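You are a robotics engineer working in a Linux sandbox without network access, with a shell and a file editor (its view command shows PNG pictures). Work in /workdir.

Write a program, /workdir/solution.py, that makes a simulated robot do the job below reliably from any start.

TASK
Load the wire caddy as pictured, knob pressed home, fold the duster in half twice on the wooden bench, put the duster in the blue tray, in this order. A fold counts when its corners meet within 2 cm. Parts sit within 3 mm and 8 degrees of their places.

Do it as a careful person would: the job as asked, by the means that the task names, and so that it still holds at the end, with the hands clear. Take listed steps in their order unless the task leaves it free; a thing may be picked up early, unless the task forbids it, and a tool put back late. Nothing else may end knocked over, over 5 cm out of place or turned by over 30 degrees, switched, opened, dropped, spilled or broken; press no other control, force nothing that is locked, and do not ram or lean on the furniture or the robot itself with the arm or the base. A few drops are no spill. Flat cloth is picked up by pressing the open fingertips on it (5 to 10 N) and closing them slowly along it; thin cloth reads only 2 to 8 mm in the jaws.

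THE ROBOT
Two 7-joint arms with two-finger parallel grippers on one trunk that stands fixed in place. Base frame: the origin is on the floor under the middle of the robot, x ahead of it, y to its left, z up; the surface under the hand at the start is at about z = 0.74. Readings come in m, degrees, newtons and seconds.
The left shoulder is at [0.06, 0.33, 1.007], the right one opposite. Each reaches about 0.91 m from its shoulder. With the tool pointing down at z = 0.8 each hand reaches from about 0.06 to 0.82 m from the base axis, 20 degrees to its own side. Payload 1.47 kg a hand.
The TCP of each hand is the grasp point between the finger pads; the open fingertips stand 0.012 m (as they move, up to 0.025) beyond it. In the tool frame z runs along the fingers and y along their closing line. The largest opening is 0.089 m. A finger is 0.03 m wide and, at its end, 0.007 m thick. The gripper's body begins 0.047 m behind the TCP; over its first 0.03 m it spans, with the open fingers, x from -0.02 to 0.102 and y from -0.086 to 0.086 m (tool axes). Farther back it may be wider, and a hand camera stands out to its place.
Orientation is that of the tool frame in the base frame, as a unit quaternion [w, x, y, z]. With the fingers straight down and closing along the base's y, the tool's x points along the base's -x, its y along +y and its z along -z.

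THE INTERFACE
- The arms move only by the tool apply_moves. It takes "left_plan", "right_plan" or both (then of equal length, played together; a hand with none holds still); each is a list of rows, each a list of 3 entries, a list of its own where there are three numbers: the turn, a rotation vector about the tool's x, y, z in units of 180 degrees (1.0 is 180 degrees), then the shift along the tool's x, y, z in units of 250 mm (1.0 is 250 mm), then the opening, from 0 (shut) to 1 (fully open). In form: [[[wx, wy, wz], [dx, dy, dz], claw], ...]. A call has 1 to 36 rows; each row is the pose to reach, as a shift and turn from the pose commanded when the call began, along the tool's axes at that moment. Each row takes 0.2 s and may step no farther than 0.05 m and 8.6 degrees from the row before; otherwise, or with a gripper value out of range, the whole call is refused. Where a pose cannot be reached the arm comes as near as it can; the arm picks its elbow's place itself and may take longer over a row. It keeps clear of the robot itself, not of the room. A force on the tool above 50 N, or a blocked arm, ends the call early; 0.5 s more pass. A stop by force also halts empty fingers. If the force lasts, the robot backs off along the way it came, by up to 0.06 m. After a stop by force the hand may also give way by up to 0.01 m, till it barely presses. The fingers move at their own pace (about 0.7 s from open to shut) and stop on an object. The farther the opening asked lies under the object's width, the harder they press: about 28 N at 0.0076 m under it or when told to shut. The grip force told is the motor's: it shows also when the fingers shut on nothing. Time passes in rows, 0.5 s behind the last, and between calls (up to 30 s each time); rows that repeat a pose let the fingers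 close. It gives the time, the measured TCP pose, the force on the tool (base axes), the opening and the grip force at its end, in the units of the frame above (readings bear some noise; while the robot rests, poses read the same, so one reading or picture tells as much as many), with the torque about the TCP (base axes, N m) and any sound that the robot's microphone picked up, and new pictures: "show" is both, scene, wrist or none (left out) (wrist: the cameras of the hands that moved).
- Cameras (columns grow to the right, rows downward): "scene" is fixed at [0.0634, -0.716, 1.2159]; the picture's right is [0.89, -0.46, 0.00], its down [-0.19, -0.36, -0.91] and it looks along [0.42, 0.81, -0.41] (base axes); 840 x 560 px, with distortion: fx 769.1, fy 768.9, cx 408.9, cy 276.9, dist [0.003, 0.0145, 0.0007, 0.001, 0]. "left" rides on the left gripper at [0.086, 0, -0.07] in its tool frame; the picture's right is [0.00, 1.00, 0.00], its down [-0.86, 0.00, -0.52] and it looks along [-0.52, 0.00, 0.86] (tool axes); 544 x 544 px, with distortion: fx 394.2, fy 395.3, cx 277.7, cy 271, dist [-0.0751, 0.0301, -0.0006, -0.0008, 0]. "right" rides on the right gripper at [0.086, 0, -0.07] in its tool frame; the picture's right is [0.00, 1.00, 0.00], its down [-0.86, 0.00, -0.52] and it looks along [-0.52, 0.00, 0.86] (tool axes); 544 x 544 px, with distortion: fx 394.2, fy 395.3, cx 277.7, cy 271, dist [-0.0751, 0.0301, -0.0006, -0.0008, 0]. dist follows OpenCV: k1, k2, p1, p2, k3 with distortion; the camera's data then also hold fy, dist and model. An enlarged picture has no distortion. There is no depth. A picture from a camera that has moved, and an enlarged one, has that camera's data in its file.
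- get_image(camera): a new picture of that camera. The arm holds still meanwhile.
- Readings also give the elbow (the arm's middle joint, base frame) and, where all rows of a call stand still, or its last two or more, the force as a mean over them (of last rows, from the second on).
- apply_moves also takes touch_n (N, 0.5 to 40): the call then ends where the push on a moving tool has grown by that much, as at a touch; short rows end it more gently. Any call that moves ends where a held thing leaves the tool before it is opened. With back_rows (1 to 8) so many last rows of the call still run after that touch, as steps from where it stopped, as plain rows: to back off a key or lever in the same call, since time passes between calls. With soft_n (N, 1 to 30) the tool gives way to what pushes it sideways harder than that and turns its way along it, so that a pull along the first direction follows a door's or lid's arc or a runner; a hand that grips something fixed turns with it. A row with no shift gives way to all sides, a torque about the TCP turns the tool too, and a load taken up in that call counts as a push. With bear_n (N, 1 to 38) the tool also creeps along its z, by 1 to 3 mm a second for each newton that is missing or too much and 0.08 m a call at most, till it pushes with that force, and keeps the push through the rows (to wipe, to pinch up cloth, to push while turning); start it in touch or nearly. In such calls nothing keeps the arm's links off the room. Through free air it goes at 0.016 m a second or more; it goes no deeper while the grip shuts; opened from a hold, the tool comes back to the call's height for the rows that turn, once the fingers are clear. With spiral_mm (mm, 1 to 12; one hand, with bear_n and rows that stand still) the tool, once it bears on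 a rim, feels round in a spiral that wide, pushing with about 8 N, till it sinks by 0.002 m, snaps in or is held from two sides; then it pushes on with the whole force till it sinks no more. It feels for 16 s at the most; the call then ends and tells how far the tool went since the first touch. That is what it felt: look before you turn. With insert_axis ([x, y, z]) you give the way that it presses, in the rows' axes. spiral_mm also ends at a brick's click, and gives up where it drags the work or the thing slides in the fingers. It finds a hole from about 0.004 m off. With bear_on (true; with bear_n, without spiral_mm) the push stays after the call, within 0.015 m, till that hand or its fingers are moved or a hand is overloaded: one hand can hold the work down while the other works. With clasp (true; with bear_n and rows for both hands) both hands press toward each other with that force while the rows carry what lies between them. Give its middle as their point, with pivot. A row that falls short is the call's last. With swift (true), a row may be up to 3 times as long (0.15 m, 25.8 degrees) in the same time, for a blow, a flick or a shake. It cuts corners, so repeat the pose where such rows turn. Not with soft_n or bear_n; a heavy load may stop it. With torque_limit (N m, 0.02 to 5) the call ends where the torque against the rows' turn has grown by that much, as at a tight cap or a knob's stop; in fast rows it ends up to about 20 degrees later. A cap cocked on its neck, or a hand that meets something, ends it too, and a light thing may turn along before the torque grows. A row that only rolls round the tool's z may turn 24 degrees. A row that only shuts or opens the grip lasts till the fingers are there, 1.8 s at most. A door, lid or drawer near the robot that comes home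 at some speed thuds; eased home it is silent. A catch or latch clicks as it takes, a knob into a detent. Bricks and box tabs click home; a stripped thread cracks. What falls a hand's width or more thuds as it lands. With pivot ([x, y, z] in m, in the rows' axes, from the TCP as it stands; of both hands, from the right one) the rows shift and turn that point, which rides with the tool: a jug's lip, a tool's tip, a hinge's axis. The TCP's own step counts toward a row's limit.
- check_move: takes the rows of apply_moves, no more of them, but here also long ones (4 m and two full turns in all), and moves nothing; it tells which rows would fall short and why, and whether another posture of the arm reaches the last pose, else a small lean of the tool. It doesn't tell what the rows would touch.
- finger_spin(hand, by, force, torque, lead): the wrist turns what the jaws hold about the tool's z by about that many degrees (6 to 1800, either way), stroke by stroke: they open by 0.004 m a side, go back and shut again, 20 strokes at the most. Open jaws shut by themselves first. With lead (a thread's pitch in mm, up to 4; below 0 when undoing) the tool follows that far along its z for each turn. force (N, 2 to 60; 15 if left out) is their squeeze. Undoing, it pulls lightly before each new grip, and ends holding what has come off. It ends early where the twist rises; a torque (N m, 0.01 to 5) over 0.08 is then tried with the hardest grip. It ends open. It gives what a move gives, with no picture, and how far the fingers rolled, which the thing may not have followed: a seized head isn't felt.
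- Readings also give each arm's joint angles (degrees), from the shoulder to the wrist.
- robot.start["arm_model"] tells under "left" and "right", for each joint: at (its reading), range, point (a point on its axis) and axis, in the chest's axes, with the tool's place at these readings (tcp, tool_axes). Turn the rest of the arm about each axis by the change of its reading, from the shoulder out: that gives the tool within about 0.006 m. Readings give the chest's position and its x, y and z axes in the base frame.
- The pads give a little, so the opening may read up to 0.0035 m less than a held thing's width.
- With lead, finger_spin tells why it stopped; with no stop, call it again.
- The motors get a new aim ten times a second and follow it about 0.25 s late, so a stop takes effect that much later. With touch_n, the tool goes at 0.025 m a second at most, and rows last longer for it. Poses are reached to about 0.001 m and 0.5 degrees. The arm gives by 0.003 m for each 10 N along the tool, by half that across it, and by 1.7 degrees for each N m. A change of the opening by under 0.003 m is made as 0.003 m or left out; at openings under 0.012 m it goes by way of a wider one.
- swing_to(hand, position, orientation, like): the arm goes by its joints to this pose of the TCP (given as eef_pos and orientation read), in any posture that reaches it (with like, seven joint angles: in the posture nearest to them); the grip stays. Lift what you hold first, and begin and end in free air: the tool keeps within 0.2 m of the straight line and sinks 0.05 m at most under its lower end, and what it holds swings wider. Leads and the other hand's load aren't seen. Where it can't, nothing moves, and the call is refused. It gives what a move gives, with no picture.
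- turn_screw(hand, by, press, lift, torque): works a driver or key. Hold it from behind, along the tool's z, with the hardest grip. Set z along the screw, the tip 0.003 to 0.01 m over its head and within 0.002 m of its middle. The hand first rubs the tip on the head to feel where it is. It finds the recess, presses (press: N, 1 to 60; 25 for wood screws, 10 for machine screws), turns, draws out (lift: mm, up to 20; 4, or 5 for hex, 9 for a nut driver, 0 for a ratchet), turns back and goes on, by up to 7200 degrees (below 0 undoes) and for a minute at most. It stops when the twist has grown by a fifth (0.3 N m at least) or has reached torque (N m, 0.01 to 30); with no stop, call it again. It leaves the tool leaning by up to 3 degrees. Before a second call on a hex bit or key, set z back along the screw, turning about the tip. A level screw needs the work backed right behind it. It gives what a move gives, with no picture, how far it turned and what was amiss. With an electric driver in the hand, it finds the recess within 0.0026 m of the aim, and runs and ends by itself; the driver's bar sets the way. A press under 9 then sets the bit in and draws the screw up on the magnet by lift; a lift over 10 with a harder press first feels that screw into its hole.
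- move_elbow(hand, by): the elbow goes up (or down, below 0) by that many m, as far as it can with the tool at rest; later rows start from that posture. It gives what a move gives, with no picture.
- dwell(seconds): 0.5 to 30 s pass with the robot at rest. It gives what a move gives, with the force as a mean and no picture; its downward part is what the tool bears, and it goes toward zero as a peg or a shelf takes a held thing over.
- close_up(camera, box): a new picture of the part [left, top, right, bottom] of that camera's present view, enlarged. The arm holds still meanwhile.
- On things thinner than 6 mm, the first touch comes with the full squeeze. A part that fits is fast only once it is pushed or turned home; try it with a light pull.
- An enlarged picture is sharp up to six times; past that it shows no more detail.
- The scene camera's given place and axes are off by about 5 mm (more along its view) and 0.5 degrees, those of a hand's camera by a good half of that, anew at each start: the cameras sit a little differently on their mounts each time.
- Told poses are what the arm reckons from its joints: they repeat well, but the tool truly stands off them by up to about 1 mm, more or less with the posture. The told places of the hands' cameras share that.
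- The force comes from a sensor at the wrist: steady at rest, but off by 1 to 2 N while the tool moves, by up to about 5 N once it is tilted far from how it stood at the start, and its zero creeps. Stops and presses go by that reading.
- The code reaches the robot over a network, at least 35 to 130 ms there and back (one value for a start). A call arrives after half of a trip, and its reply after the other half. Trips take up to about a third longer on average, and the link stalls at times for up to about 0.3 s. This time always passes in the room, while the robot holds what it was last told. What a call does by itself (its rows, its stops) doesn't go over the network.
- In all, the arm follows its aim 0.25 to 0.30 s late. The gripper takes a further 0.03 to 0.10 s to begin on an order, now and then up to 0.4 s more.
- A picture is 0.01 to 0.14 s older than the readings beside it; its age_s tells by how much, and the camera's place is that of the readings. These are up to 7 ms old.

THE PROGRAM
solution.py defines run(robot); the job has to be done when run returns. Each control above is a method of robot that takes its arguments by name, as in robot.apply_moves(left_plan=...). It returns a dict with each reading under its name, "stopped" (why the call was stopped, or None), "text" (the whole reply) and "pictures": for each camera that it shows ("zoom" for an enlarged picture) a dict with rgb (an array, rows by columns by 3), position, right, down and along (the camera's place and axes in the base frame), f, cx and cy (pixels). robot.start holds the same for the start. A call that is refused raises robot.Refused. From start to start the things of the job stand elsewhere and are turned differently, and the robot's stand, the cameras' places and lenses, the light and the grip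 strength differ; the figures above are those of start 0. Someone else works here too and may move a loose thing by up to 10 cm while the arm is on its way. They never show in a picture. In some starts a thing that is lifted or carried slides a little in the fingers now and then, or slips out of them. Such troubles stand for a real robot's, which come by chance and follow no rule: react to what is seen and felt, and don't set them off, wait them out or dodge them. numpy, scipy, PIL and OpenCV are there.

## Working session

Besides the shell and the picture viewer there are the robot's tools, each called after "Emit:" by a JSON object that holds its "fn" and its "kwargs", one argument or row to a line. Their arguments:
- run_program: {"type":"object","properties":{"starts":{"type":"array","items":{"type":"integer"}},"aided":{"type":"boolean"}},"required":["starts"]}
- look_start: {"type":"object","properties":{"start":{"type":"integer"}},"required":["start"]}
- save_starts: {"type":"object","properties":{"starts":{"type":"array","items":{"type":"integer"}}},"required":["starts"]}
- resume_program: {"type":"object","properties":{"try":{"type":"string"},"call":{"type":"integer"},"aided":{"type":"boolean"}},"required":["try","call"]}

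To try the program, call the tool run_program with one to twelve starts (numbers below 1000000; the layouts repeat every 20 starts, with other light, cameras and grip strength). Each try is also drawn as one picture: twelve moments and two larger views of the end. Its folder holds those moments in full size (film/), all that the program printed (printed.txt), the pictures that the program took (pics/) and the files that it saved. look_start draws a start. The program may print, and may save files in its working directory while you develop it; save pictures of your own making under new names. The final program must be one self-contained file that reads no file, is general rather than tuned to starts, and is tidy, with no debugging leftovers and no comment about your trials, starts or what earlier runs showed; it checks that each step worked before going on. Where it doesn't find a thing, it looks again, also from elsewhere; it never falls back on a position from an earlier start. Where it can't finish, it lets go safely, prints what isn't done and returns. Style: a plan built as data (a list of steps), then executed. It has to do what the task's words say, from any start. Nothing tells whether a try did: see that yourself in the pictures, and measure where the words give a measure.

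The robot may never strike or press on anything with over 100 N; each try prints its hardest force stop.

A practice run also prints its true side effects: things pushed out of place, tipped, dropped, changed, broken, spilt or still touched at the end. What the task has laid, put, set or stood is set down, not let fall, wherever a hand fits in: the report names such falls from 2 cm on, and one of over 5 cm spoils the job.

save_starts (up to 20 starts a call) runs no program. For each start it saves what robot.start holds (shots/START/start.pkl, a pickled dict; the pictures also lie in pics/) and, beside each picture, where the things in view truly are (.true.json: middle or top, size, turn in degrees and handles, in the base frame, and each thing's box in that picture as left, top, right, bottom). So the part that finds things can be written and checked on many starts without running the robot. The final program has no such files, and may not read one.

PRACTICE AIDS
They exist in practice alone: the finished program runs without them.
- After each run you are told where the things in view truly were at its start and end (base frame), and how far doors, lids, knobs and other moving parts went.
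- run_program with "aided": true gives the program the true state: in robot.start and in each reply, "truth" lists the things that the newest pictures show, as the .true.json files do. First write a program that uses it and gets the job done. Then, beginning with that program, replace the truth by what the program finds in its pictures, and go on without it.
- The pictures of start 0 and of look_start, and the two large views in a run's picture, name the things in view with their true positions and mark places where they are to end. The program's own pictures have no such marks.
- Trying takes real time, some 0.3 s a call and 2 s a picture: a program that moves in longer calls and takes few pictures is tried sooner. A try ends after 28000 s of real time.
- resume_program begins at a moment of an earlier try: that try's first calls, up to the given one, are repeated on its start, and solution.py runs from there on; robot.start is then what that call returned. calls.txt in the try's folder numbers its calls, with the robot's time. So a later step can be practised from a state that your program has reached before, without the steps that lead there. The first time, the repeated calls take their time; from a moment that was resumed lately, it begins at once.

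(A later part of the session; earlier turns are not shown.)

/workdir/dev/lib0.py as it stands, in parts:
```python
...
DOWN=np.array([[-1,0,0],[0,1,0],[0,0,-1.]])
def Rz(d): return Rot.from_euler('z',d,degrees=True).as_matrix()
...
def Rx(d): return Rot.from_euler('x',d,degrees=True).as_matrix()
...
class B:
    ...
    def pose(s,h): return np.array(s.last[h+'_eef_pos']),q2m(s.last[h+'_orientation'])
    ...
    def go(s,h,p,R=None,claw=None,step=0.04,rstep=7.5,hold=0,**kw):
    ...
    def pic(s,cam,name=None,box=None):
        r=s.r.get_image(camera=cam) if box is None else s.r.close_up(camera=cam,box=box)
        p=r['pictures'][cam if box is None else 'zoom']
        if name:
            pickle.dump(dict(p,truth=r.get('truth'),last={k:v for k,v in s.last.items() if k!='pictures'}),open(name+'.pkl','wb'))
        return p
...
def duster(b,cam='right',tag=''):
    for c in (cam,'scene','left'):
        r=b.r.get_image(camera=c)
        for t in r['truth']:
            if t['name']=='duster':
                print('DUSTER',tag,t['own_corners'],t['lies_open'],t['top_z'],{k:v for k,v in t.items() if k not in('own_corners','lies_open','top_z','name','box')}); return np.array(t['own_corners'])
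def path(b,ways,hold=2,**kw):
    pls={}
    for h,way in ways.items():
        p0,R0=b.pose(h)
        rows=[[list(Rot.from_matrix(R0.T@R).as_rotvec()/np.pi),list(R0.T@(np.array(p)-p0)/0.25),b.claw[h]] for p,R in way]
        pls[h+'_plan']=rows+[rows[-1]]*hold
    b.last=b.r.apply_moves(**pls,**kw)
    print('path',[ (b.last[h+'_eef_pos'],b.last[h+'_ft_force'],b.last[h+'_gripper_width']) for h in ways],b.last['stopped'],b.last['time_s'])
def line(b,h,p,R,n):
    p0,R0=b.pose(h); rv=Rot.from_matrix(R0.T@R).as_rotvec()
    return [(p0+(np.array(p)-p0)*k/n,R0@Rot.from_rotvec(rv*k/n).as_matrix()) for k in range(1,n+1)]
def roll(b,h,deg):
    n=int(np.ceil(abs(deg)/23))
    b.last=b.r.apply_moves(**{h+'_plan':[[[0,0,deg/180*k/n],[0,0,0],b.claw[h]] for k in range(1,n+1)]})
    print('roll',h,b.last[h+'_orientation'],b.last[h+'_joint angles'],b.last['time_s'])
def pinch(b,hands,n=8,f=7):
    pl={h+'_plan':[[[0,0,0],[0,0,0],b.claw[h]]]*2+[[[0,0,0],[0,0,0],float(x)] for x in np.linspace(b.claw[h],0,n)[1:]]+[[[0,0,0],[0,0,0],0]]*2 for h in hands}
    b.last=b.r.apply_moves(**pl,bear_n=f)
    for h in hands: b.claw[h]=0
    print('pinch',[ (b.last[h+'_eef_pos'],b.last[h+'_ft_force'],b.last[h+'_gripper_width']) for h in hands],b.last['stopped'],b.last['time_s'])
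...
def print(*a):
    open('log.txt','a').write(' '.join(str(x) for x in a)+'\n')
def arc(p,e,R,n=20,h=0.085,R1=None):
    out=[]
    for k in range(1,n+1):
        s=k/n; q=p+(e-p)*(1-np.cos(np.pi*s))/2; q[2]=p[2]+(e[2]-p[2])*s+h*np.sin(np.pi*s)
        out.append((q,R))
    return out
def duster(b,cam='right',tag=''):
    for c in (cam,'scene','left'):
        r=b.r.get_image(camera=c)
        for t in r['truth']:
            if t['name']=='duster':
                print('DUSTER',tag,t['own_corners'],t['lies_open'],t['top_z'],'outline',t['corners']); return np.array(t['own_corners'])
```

View /workdir/tmp/a.png

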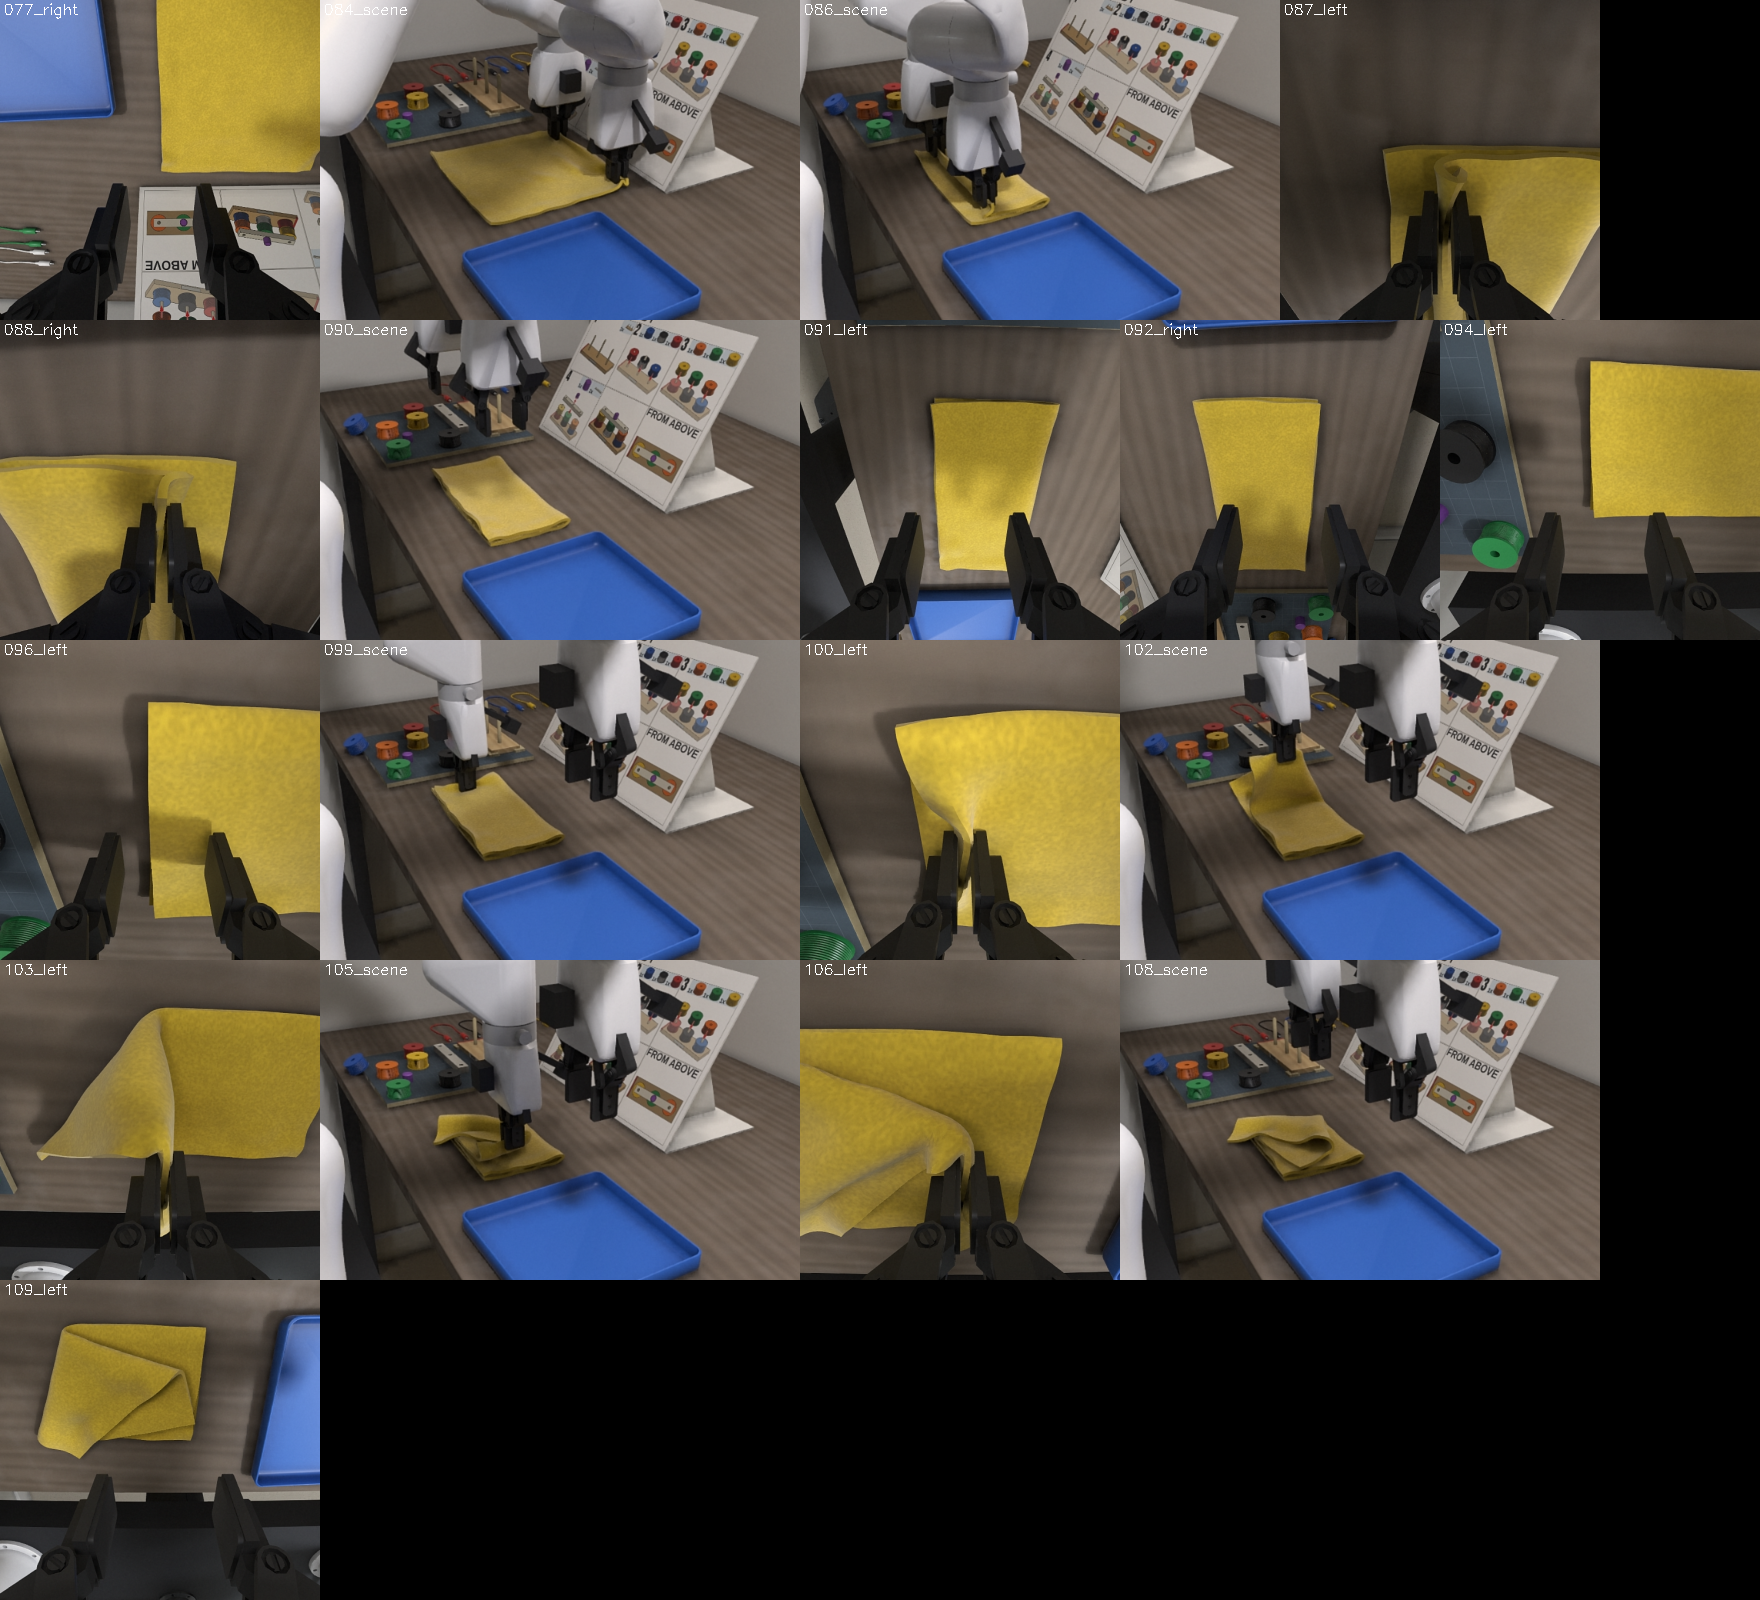

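```bash
cd /workdir && ls && ls runs dev tmp && cat dev/lib0.py && cat tmp/last.py tmp/mont.py && sed -n '/^def run/,$p' solution.py
```

```text
dev
pics
runs
shots
solution.py
start0
tmp
dev:
ba.pkl
ba.py
fing.pkl
fingers_fit.py
fingers_fit2.py
lib0.py
v0.py

runs:
002_start0
003_start0
004_start0
005_start1
005_start15
005_start6
005_start7
006_start12
006_start4
006_start5
006_start9
007_start0

tmp:
a.png
b.png
last.py
mont.py
import numpy as np, cv2, pickle, time
from scipy.spatial.transform import Rotation as Rot, Slerp
DOWN=np.array([[-1,0,0],[0,1,0],[0,0,-1.]])
def Rz(d): return Rot.from_euler('z',d,degrees=True).as_matrix()
def Ry(d): return Rot.from_euler('y',d,degrees=True).as_matrix()
def Rx(d): return Rot.from_euler('x',d,degrees=True).as_matrix()
def q2m(q): return Rot.from_quat([q[1],q[2],q[3],q[0]]).as_matrix()
def m2q(m):
    q=Rot.from_matrix(m).as_quat(); return [float(q[3]),float(q[0]),float(q[1]),float(q[2])]
class B:
    def __init__(s,robot):
        s.r=robot; s.last=robot.start; s.claw={h:min(1,robot.start[h+'_gripper_width']/0.0888) for h in('left','right')}; s.n=0
    def pose(s,h): return np.array(s.last[h+'_eef_pos']),q2m(s.last[h+'_orientation'])
    def rows(s,h,way,step=0.04,rstep=7.5,claw=None):
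        p0,R0=s.pose(h); p,R=p0,R0; out=[]
        c=s.claw[h] if claw is None else claw
        for (p1,R1) in way:
            p1=np.array(p1,float); R1=R if R1 is None else R1
            rv=Rot.from_matrix(R.T@R1).as_rotvec()
            n=max(1,int(np.ceil(max(np.linalg.norm(p1-p)/step,np.degrees(np.linalg.norm(rv))/rstep))))
            for k in range(1,n+1):
                pk=p+(p1-p)*k/n; Rk=R@Rot.from_rotvec(rv*k/n).as_matrix()
                out.append([list(Rot.from_matrix(R0.T@Rk).as_rotvec()/np.pi),list(R0.T@(pk-p0)/0.25),c])
            p,R=p1,R1
        return out
    def go(s,h,p,R=None,claw=None,step=0.04,rstep=7.5,hold=0,**kw):
        if claw is not None: s.claw[h]=claw
        while True:
            rows=s.rows(h,[(p,R)],step,rstep); rows+= [rows[-1]]*hold
            s.last=s.r.apply_moves(**{h+'_plan':rows[:36]},**kw)
            if len(rows)<=36 or s.last['stopped']: break
        pp,RR=s.pose(h)
        print('go',h,np.round(p,4),'->',pp,'F',s.last[h+'_ft_force'],'w',s.last[h+'_gripper_width'],s.last['stopped'],'t',s.last['time_s'])
        return s.last
    def grip(s,h,c,**kw):
        s.claw[h]=c
        s.last=s.r.apply_moves(**{h+'_plan':[[[0,0,0],[0,0,0],c]]},**kw)
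        print('grip',h,c,s.last[h+'_gripper_width'],s.last[h+'_grip_force'],s.last[h+'_ft_force'])
        return s.last
    def pic(s,cam,name=None,box=None):
        r=s.r.get_image(camera=cam) if box is None else s.r.close_up(camera=cam,box=box)
        p=r['pictures'][cam if box is None else 'zoom']
        if name:
            pickle.dump(dict(p,truth=r.get('truth'),last={k:v for k,v in s.last.items() if k!='pictures'}),open(name+'.pkl','wb'))
        return p
def look_pose(target,dist,tilt_from_vertical=0,yaw=0):
    """tool pose that makes the hand camera look at target; tilt>0 looks forward (away from the robot)"""
    R=Rz(yaw)@Ry(31.2-tilt_from_vertical)@DOWN
    al=R@np.array([-0.518,0,0.856]); cam=np.array(target)-dist*al
    return cam-R@np.array([0.086,0,-0.07]),R
def duster(b,cam='right',tag=''):
    for c in (cam,'scene','left'):
        r=b.r.get_image(camera=c)
        for t in r['truth']:
            if t['name']=='duster':
                print('DUSTER',tag,t['own_corners'],t['lies_open'],t['top_z'],{k:v for k,v in t.items() if k not in('own_corners','lies_open','top_z','name','box')}); return np.array(t['own_corners'])
def path(b,ways,hold=2,**kw):
    pls={}
    for h,way in ways.items():
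        p0,R0=b.pose(h)
        rows=[[list(Rot.from_matrix(R0.T@R).as_rotvec()/np.pi),list(R0.T@(np.array(p)-p0)/0.25),b.claw[h]] for p,R in way]
        pls[h+'_plan']=rows+[rows[-1]]*hold
    b.last=b.r.apply_moves(**pls,**kw)
    print('path',[ (b.last[h+'_eef_pos'],b.last[h+'_ft_force'],b.last[h+'_gripper_width']) for h in ways],b.last['stopped'],b.last['time_s'])
def line(b,h,p,R,n):
    p0,R0=b.pose(h); rv=Rot.from_matrix(R0.T@R).as_rotvec()
    return [(p0+(np.array(p)-p0)*k/n,R0@Rot.from_rotvec(rv*k/n).as_matrix()) for k in range(1,n+1)]
def roll(b,h,deg):
    n=int(np.ceil(abs(deg)/23))
    b.last=b.r.apply_moves(**{h+'_plan':[[[0,0,deg/180*k/n],[0,0,0],b.claw[h]] for k in range(1,n+1)]})
    print('roll',h,b.last[h+'_orientation'],b.last[h+'_joint angles'],b.last['time_s'])
def pinch(b,hands,n=8,f=7):
    pl={h+'_plan':[[[0,0,0],[0,0,0],b.claw[h]]]*2+[[[0,0,0],[0,0,0],float(x)] for x in np.linspace(b.claw[h],0,n)[1:]]+[[[0,0,0],[0,0,0],0]]*2 for h in hands}
    b.last=b.r.apply_moves(**pl,bear_n=f)
    for h in hands: b.claw[h]=0
    print('pinch',[ (b.last[h+'_eef_pos'],b.last[h+'_ft_force'],b.last[h+'_gripper_width']) for h in hands],b.last['stopped'],b.last['time_s'])
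LOG=[]
def print(*a):
    open('log.txt','a').write(' '.join(str(x) for x in a)+'\n')
def arc(p,e,R,n=20,h=0.085,R1=None):
    out=[]
    for k in range(1,n+1):
        s=k/n; q=p+(e-p)*(1-np.cos(np.pi*s))/2; q[2]=p[2]+(e[2]-p[2])*s+h*np.sin(np.pi*s)
        out.append((q,R))
    return out
def duster(b,cam='right',tag=''):
    for c in (cam,'scene','left'):
        r=b.r.get_image(camera=c)
        for t in r['truth']:
            if t['name']=='duster':
                print('DUSTER',tag,t['own_corners'],t['lies_open'],t['top_z'],'outline',t['corners']); return np.array(t['own_corners'])
import sys,glob,os; sys.path.insert(0,'/workdir/tmp')
from mont import *
d=sorted(glob.glob('/workdir/runs/*'))[-1] if len(sys.argv)<2 else glob.glob('/workdir/runs/'+sys.argv[1]+'*')[0]
print(d); print(open(d+'/log.txt').read())
fs=sorted(f for f in glob.glob(d+'/pics/*.png') if not os.path.basename(f).startswith('000'))
ims=[cv2.resize(cv2.imread(f)[100:500,130:730],(480,320)) if 'scene' in f else cv2.resize(cv2.imread(f),(320,320),interpolation=cv2.INTER_AREA) for f in fs]
rows=[];cur=[]
for f,i in zip(fs,ims):
    i=i.copy(); cv2.putText(i,os.path.basename(f)[:-4],(3,14),0,.5,(255,255,255),1)
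    if sum(c.shape[1] for c in cur)+i.shape[1]>1760: rows.append(cur);cur=[]
    cur.append(i)
rows.append(cur)
cv2.imwrite('/workdir/tmp/a.png',np.vstack([np.pad(np.hstack(r),((0,0),(0,1760-sum(c.shape[1] for c in r)),(0,0))) for r in rows]))
import sys, cv2, numpy as np
def mont(files, cols, out, scale=1.0, labels=None):
    ims=[cv2.imread(f) if isinstance(f,str) else f for f in files]
    ims=[cv2.resize(i,None,fx=scale,fy=scale,interpolation=cv2.INTER_AREA if scale<1 else cv2.INTER_CUBIC) for i in ims]
    h=max(i.shape[0] for i in ims); w=max(i.shape[1] for i in ims)
    rows=(len(ims)+cols-1)//cols
    M=np.zeros((rows*h,cols*w,3),np.uint8)
    for k,i in enumerate(ims):
        i=i.copy()
        t=str(labels[k]) if labels else (files[k].split('/')[-1] if isinstance(files[k],str) else str(k))
        cv2.putText(i,t,(4,16),0,0.5,(0,0,0),3);cv2.putText(i,t,(4,16),0,0.5,(255,255,255),1)
        M[(k//cols)*h:(k//cols)*h+i.shape[0],(k%cols)*w:(k%cols)*w+i.shape[1]]=i
    cv2.imwrite(out,M)
if __name__=='__main__':
    mont(sys.argv[4:],int(sys.argv[1]),sys.argv[3],float(sys.argv[2]))
def run(robot):
    b=B(robot); t0=time.time()
    C=duster(b)
    roll(b,'left',90); roll(b,'right',270)
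    RL=Rz(-90)@DOWN; RR=Rz(90)@DOWN
    b.claw={'left':0.45,'right':0.45}
    gl=C[3]+[-0.008,-0.03,0]; gr=C[2]+[-0.008,0.03,0]
    path(b,{'left':line(b,'left',[gl[0],gl[1],0.771],RL,10),'right':line(b,'right',[gr[0],gr[1],0.771],RR,10)})
    pinch(b,['left','right'])
    C=duster(b,'scene','pinched')
    pl,pr=b.pose('left')[0],b.pose('right')[0]
    el=np.array([C[0,0]+0.037,pl[1],0.78]); er=np.array([C[1,0]+0.037,pr[1],0.78])
    path(b,{'left':arc(pl,el,RL,16),'right':arc(pr,er,RR,16)}); duster(b,'scene','end');b.pic('left');b.pic('right')
    b.claw={'left':0.5,'right':0.5}
    path(b,{h:[b.pose(h)]*3+line(b,h,b.pose(h)[0]+[0,0,0.15],b.pose(h)[1],6) for h in b.claw},hold=0); C=duster(b,'scene','up');b.pic('left');b.pic('right')
    print('real',time.time()-t0)
    R=DOWN@Rz(180)
    path(b,{'right':line(b,'right',[0.40,-0.2,0.95],Rz(-180)@DOWN,12),'left':line(b,'left',[0.41,0.232,0.86],Rz(-180)@DOWN,12)})
    C=duster(b,'left','pre2')
    g=np.array([(C[0,0]+C[3,0])/2+0.058,(C[0,1]+C[3,1])/2-0.008,0.779])
    b.go('left',g,None,claw=0.5,hold=1); b.pic('left')
    pinch(b,['left']); C=duster(b,'scene','pinched2'); b.pic('left')
    p,R=b.pose('left'); e=np.array([p[0],(C[1,1]+C[2,1])/2+0.037,0.79])
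    a=arc(p,e,R,16)
    path(b,{'left':a[:8]},hold=0); duster(b,'scene','mid2');b.pic('left')
    path(b,{'left':a[8:]}); duster(b,'scene','end2');b.pic('left')
    b.claw['left']=0.6;h='left'
    path(b,{h:[b.pose(h)]*3+line(b,h,b.pose(h)[0]+[0,0,0.15],b.pose(h)[1],6)},hold=0); C=duster(b,'scene','up2');b.pic('left')
    print('real',time.time()-t0)
```

```bash
cd /workdir && cat runs/007_start0/calls.txt | cut -c1-200 && cat runs/007_start0/log.txt | cut -c1-300
```

```text
1 2.5 s apply_moves
2 3.3 s apply_moves
3 4.5 s apply_moves
4 7.6 s apply_moves
5 8.7 s dwell
6 9.7 s apply_moves
7 10.7 s apply_moves
8 11.9 s apply_moves
9 14.3 s apply_moves
10 15.4 s dwell
11 16.4 s apply_moves
12 17.6 s apply_moves
13 18.8 s apply_moves
14 20.7 s apply_moves
15 21.8 s dwell
16 22.8 s apply_moves
17 23.8 s apply_moves
18 25.0 s apply_moves
19 26.8 s apply_moves
20 27.9 s dwell
21 28.9 s apply_moves
22 29.9 s apply_moves
23 31.1 s apply_moves
24 32.9 s apply_moves
25 34.0 s dwell
26 35.0 s apply_moves
27 36.1 s apply_moves
28 37.3 s apply_moves
29 39.1 s apply_moves
30 40.2 s dwell
31 41.2 s apply_moves
32 42.4 s apply_moves
33 42.6 s check_move
34 42.6 s check_move
35 42.8 s get_image
36 45.0 s apply_moves
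37 46.7 s apply_moves
38 46.8 s get_image
39 49.1 s apply_moves
40 57.9 s apply_moves
41 58.0 s get_image
42 59.9 s apply_moves
43 60.0 s get_image
44 62.4 s apply_moves
45 64.0 s apply_moves
46 64.1 s get_image
47 66.3 s apply_moves
48 71.6 s apply_moves
49 71.7 s get_image
50 73.5 s apply_moves
51 73.6 s get_image
52 73.7 s get_image
53 77.8 s apply_moves
54 77.9 s get_image
55 78.0 s get_image
56 78.1 s get_image
57 80.8 s apply_moves
58 80.9 s get_image
59 85.9 s apply_moves
60 86.0 s get_image
61 87.8 s apply_moves
62 90.9 s apply_moves
63 91.0 s get_image
64 92.4 s apply_moves
65 95.6 s apply_moves
66 98.7 s apply_moves
67 107.5 s apply_moves
68 107.6 s get_image
69 111.8 s apply_moves
70 111.9 s get_image
71 112.0 s get_image
72 112.2 s get_image
73 116.3 s apply_moves
74 116.4 s get_image
75 116.5 s get_image
76 116.7 s get_image
77 120.1 s apply_moves
78 120.3 s get_image
79 121.8 s apply_moves
80 121.8 s get_image
81 131.1 s apply_moves
82 131.2 s get_image
83 131.3 s get_image
84 133.5 s apply_moves
85 133.6 s get_image
86 133.8 s get_image
87 136.4 s apply_moves
88 136.5 s get_image
89 136.6 s get_image
90 139.5 s apply_moves
91 139.6 s get_image
92 139.7 s get_image
DUSTER  [[0.335, 0.243, 0.748], [0.34, -0.025, 0.747], [0.596, -0.02, 0.746], [0.596, 0.24, 0.744]] 1.0 0.752 outline [[0.335, 0.243, 0.748], [0.34, -0.025, 0.747], [0.596, -0.02, 0.746], [0.596, 0.24, 0.744]]
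roll left [0.001, 0.71, 0.704, 0.0] [-53.0, -25.7, 59.0, 123.2, 23.0, 72.1, 85.4] 92.4
roll right [-0.003, -0.706, 0.708, -0.001] [35.9, 6.2, 2.2, 103.9, -0.4, 70.1, 128.4] 95.6
path [([0.5872, 0.209, 0.7707], [0.1, 0.0, -0.1], 0.0404), ([0.5886, 0.0104, 0.7717], [-0.5, -0.1, 0.0], 0.0396)] None 98.7
pinch [([0.5883, 0.2089, 0.7679], [-1.8, -0.3, 7.1], 0.0072), ([0.5888, 0.0121, 0.7678], [-2.2, 0.5, 6.9], 0.0064)] None 107.5
DUSTER pinched [[0.351, 0.245, 0.748], [0.352, -0.022, 0.747], [0.592, -0.013, 0.757], [0.597, 0.236, 0.745]] 0.93 0.757 outline [[0.351, 0.245, 0.748], [0.352, -0.022, 0.747], [0.588, -0.021, 0.748], [0.597, 0.236, 0.745]]
path [([0.3872, 0.2095, 0.7767], [-0.5, -0.4, 0.9], 0.0064), ([0.3893, 0.0119, 0.7773], [-0.5, 0.7, 5.0], 0.0056)] None 111.8
DUSTER end [[0.358, 0.244, 0.749], [0.353, -0.021, 0.747], [0.39, -0.014, 0.766], [0.396, 0.237, 0.753]] 0.49 0.766 outline [[0.358, 0.244, 0.749], [0.353, -0.021, 0.747], [0.48, -0.022, 0.753], [0.484, 0.243, 0.75]]
path [([0.387, 0.2093, 0.9271], [0.2, 0.0, 0.1], 0.0444), ([0.3887, 0.0118, 0.9239], [-0.4, -0.1, -0.4], 0.0448)] None 116.3
DUSTER up [[0.356, 0.245, 0.748], [0.352, -0.021, 0.744], [0.35, -0.019, 0.75], [0.352, 0.241, 0.755]] 0.5 0.758 outline [[0.356, 0.245, 0.748], [0.352, -0.021, 0.744], [0.481, -0.023, 0.752], [0.485, 0.242, 0.75]]
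real 90.47371745109558
path [([0.4007, -0.2004, 0.9503], [-0.3, 0.0, -0.1], 0.0448), ([0.4099, 0.2317, 0.8594], [0.1, -0.2, 0.4], 0.0444)] None 120.1
DUSTER pre2 [[0.356, 0.245, 0.748], [0.352, -0.021, 0.744], [0.35, -0.019, 0.75], [0.352, 0.241, 0.755]] 0.5 0.758 outline [[0.356, 0.245, 0.748], [0.352, -0.021, 0.744], [0.481, -0.023, 0.752], [0.485, 0.242, 0.75]]
go left [0.412 0.235 0.779] -> [0.4121 0.2348 0.7791] F [0.2, 0.1, 0.2] w 0.0444 None t 121.8
pinch [([0.4136, 0.2337, 0.7706], [-0.5, -1.4, 7.0], 0.0068)] None 131.1
DUSTER pinched2 [[0.358, 0.262, 0.746], [0.35, -0.004, 0.744], [0.348, -0.001, 0.75], [0.363, 0.259, 0.751]] 0.49 0.758 outline [[0.35, -0.004, 0.744], [0.479, -0.009, 0.752], [0.48, 0.259, 0.753], [0.358, 0.262, 0.746]]
path [([0.4124, 0.1354, 0.8632], [0.1, -0.3, -0.1], 0.0044)] None 133.5
DUSTER mid2 [[0.353, 0.257, 0.761], [0.35, -0.004, 0.744], [0.348, -0.001, 0.75], [0.361, 0.156, 0.844]] 0.4 0.851 outline [[0.353, 0.257, 0.761], [0.35, -0.004, 0.744], [0.479, -0.009, 0.752], [0.475, 0.152, 0.766]]
path [([0.4134, 0.0348, 0.7895], [0.1, -0.1, 0.1], 0.0044)] None 136.4
DUSTER end2 [[0.32, 0.138, 0.743], [0.35, -0.004, 0.745], [0.349, -0.001, 0.75], [0.359, 0.047, 0.778]] 0.33 0.782 outline [[0.352, 0.185, 0.764], [0.35, -0.004, 0.745], [0.479, -0.009, 0.752], [0.482, 0.125, 0.746]]
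path [([0.4132, 0.0342, 0.9386], [0.0, 0.0, -0.3], 0.0528)] None 139.5
DUSTER up2 [[0.314, 0.151, 0.743], [0.35, -0.004, 0.744], [0.348, -0.001, 0.75], [0.375, -0.004, 0.756]] 0.35 0.778 outline [[0.347, 0.189, 0.758], [0.35, -0.004, 0.744], [0.479, -0.009, 0.752], [0.48, 0.135, 0.752]]
real 177.82908940315247
```

```bash
cd /workdir && cat > dev/exp_fold2.py <<'EOF'
def run(robot):
    b=B(robot); t0=time.time()
    C=duster(b,'left','pre2')
    R0=Rz(-180)@DOWN
    x=(C[0,0]+C[3,0])/2+0.058; ye=(C[0,1]+C[3,1])/2
    if MODE=='A':
        R=Rx(-TILT)@R0   # fingers point toward -y : outer (+y) finger lower
        print('zaxis',R[:,2],'yaxis',R[:,1])
        w=0.55
        tip=np.array([x,ye-0.014,0.7415+0.0888*w/2*np.sin(np.radians(TILT))+0.007*np.sin(np.radians(TILT))+0.003])
        g=tip-R[:,2]*0.023
        b.go('left',g,R,claw=w,hold=1)
    if MODE=='B1':
        R=R0; w=0.55
        b.go('left',[x,ye-0.038,0.777],R,claw=w,hold=1)
    if MODE=='B2':
        R=Rz(-90)@DOWN; w=0.55
        roll(b,'left',-90)
        b.go('left',[x,ye-0.018,0.777],R,claw=w,hold=1)
    pinch(b,['left'],f=F); C=duster(b,'scene','pinched2'); b.pic('left')
    p,R=b.pose('left'); e=np.array([p[0],(C[1,1]+C[2,1])/2+OFF,0.79])
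    a=arc(p,e,R,16)
    path(b,{'left':a[:8]},hold=0); duster(b,'scene','mid2')
    path(b,{'left':a[8:]}); duster(b,'scene','end2');b.pic('left')
    b.claw['left']=0.6;h='left'
    path(b,{h:[b.pose(h)]*3+line(b,h,b.pose(h)[0]+[0,0,0.15],b.pose(h)[1],6)},hold=0); C=duster(b,'scene','up2');b.pic('left')
    print('real',time.time()-t0)
EOF
(cat dev/lib0.py; echo "MODE='A';TILT=15;F=8;OFF=0.045"; cat dev/exp_fold2.py) > solution.py
```

```text
(no output)
```

Emit:
{"fn": "resume_program", "kwargs": {
  "try": "007_start0",
  "call": 78,
  "aided": true
}}

```text
start 0: the program ran to its end; ended at 136 s after 13 calls; force stops 0; side effects: none; picture: runs/008_start0/film.png
truly, at the start (base frame, m): wire reel middle [0.408, 0.529, 0.763], turned -90.0 degrees; wire reel middle [0.424, 0.344, 0.763], turned -171.0 degrees; wire reel middle [0.281, 0.517, 0.76], turned -162.0 degrees; wire reel middle [0.398, 0.469, 0.763], turned -6.0 degrees; wire reel middle [0.321, 0.338, 0.763], turned 103.0 degrees; wire reel middle [0.328, 0.445, 0.763], turned -90.0 degrees; top bar middle [0.469, 0.467, 0.758], turned -90.0 degrees; knob middle [0.355, 0.397, 0.759], turned -98.0 degrees; duster middle [0.46, 0.151, 0.758], its own corners [[0.4, 0.165, 0.743], [0.442, 0.083, 0.743], [0.553, 0.069, 0.743], [0.481, 0.3, 0.746]], 44% lying open; wooden bench top [0.645, 0.165, 0.74], turned -90.0 degrees; blue tray top [0.39, -0.197, 0.744], turned -88.0 degrees; wire caddy leaflet middle [0.725, 0.152, 0.873], turned -89.0 degrees; wire caddy board middle [0.44, 0.445, 0.748], turned -90.0 degrees; wire caddy middle [0.545, 0.445, 0.793], turned -90.0 degrees; blue tray middle [0.39, -0.197, 0.752], turned -88.0 degrees; red plug middle [0.519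, 0.626, 0.746], turned -1.0 degrees
truly, at the end (base frame, m): wire reel middle [0.408, 0.529, 0.763], turned -90.0 degrees; wire reel middle [0.424, 0.344, 0.763], turned -171.0 degrees; wire reel middle [0.281, 0.517, 0.76], turned -162.0 degrees; wire reel middle [0.398, 0.469, 0.763], turned -6.0 degrees; wire reel middle [0.321, 0.338, 0.763], turned 103.0 degrees; wire reel middle [0.328, 0.445, 0.763], turned -90.0 degrees; top bar middle [0.469, 0.467, 0.758], turned -90.0 degrees; knob middle [0.355, 0.397, 0.759], turned -98.0 degrees; duster middle [0.414, 0.052, 0.753], its own corners [[0.356, -0.007, 0.762], [0.351, -0.009, 0.744], [0.35, -0.006, 0.749], [0.355, -0.02, 0.758]], 26% lying open; blue tray top [0.39, -0.197, 0.744], turned -88.0 degrees; blue tray middle [0.39, -0.197, 0.752], turned -88.0 degrees; wire caddy leaflet middle [0.725, 0.152, 0.873], turned -89.0 degrees; green plug middle [0.749, -0.295, 0.746], turned -180.0 degrees; green plug middle [0.791, -0.295, 0.746], turned 0.0 degrees
```

```bash
cd /workdir && python3 tmp/last.py; (cat dev/lib0.py; echo "MODE='B1';TILT=15;F=8;OFF=0.05"; cat dev/exp_fold2.py) > solution.py
```

```text
/workdir/runs/008_start0
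DUSTER pre2 [[0.356, 0.245, 0.748], [0.352, -0.021, 0.744], [0.35, -0.019, 0.75], [0.352, 0.241, 0.755]] 0.5 0.758 outline [[0.356, 0.245, 0.748], [0.352, -0.021, 0.744], [0.481, -0.023, 0.752], [0.485, 0.242, 0.75]]
zaxis [ 0.         -0.25881905 -0.96592583] yaxis [ 1.22464680e-16 -9.65925826e-01  2.58819045e-01]
go left [0.412  0.235  0.7748] -> [0.4118 0.2349 0.7755] F [0.0, 0.8, 0.9] w 0.0484 None t 121.9
pinch [([0.4129, 0.2313, 0.7681], [-2.0, 0.5, 8.8], 0.0092)] None 127.1
DUSTER pinched2 [[0.365, 0.25, 0.743], [0.351, -0.016, 0.744], [0.349, -0.013, 0.75], [0.36, 0.247, 0.754]] 0.48 0.766 outline [[0.36, 0.247, 0.754], [0.351, -0.016, 0.744], [0.48, -0.019, 0.752], [0.476, 0.247, 0.757]]
path [([0.4126, 0.131, 0.8623], [-0.2, 0.9, 0.5], 0.0092)] None 129.6
DUSTER mid2 [[0.365, 0.15, 0.836], [0.351, -0.015, 0.744], [0.349, -0.012, 0.75], [0.358, 0.145, 0.851]] 0.3 0.863 outline [[0.35, 0.141, 0.758], [0.351, -0.015, 0.744], [0.48, -0.018, 0.752], [0.472, 0.148, 0.86]]
path [([0.4127, 0.0309, 0.7894], [0.2, 0.2, 1.9], 0.0092)] None 132.3
DUSTER end2 [[0.362, 0.044, 0.766], [0.351, -0.015, 0.745], [0.35, -0.012, 0.75], [0.357, 0.035, 0.784]] 0.24 0.793 outline [[0.35, 0.109, 0.761], [0.351, -0.015, 0.745], [0.48, -0.018, 0.752], [0.482, 0.11, 0.757]]
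path [([0.4132, 0.0313, 0.94], [0.3, 1.1, 0.6], 0.0532)] None 135.4
DUSTER up2 [[0.356, -0.007, 0.762], [0.351, -0.009, 0.744], [0.35, -0.006, 0.749], [0.355, -0.02, 0.758]] 0.26 0.773 outline [[0.35, 0.118, 0.758], [0.355, -0.02, 0.758], [0.48, -0.012, 0.75], [0.482, 0.117, 0.752]]
real 93.28479433059692
```

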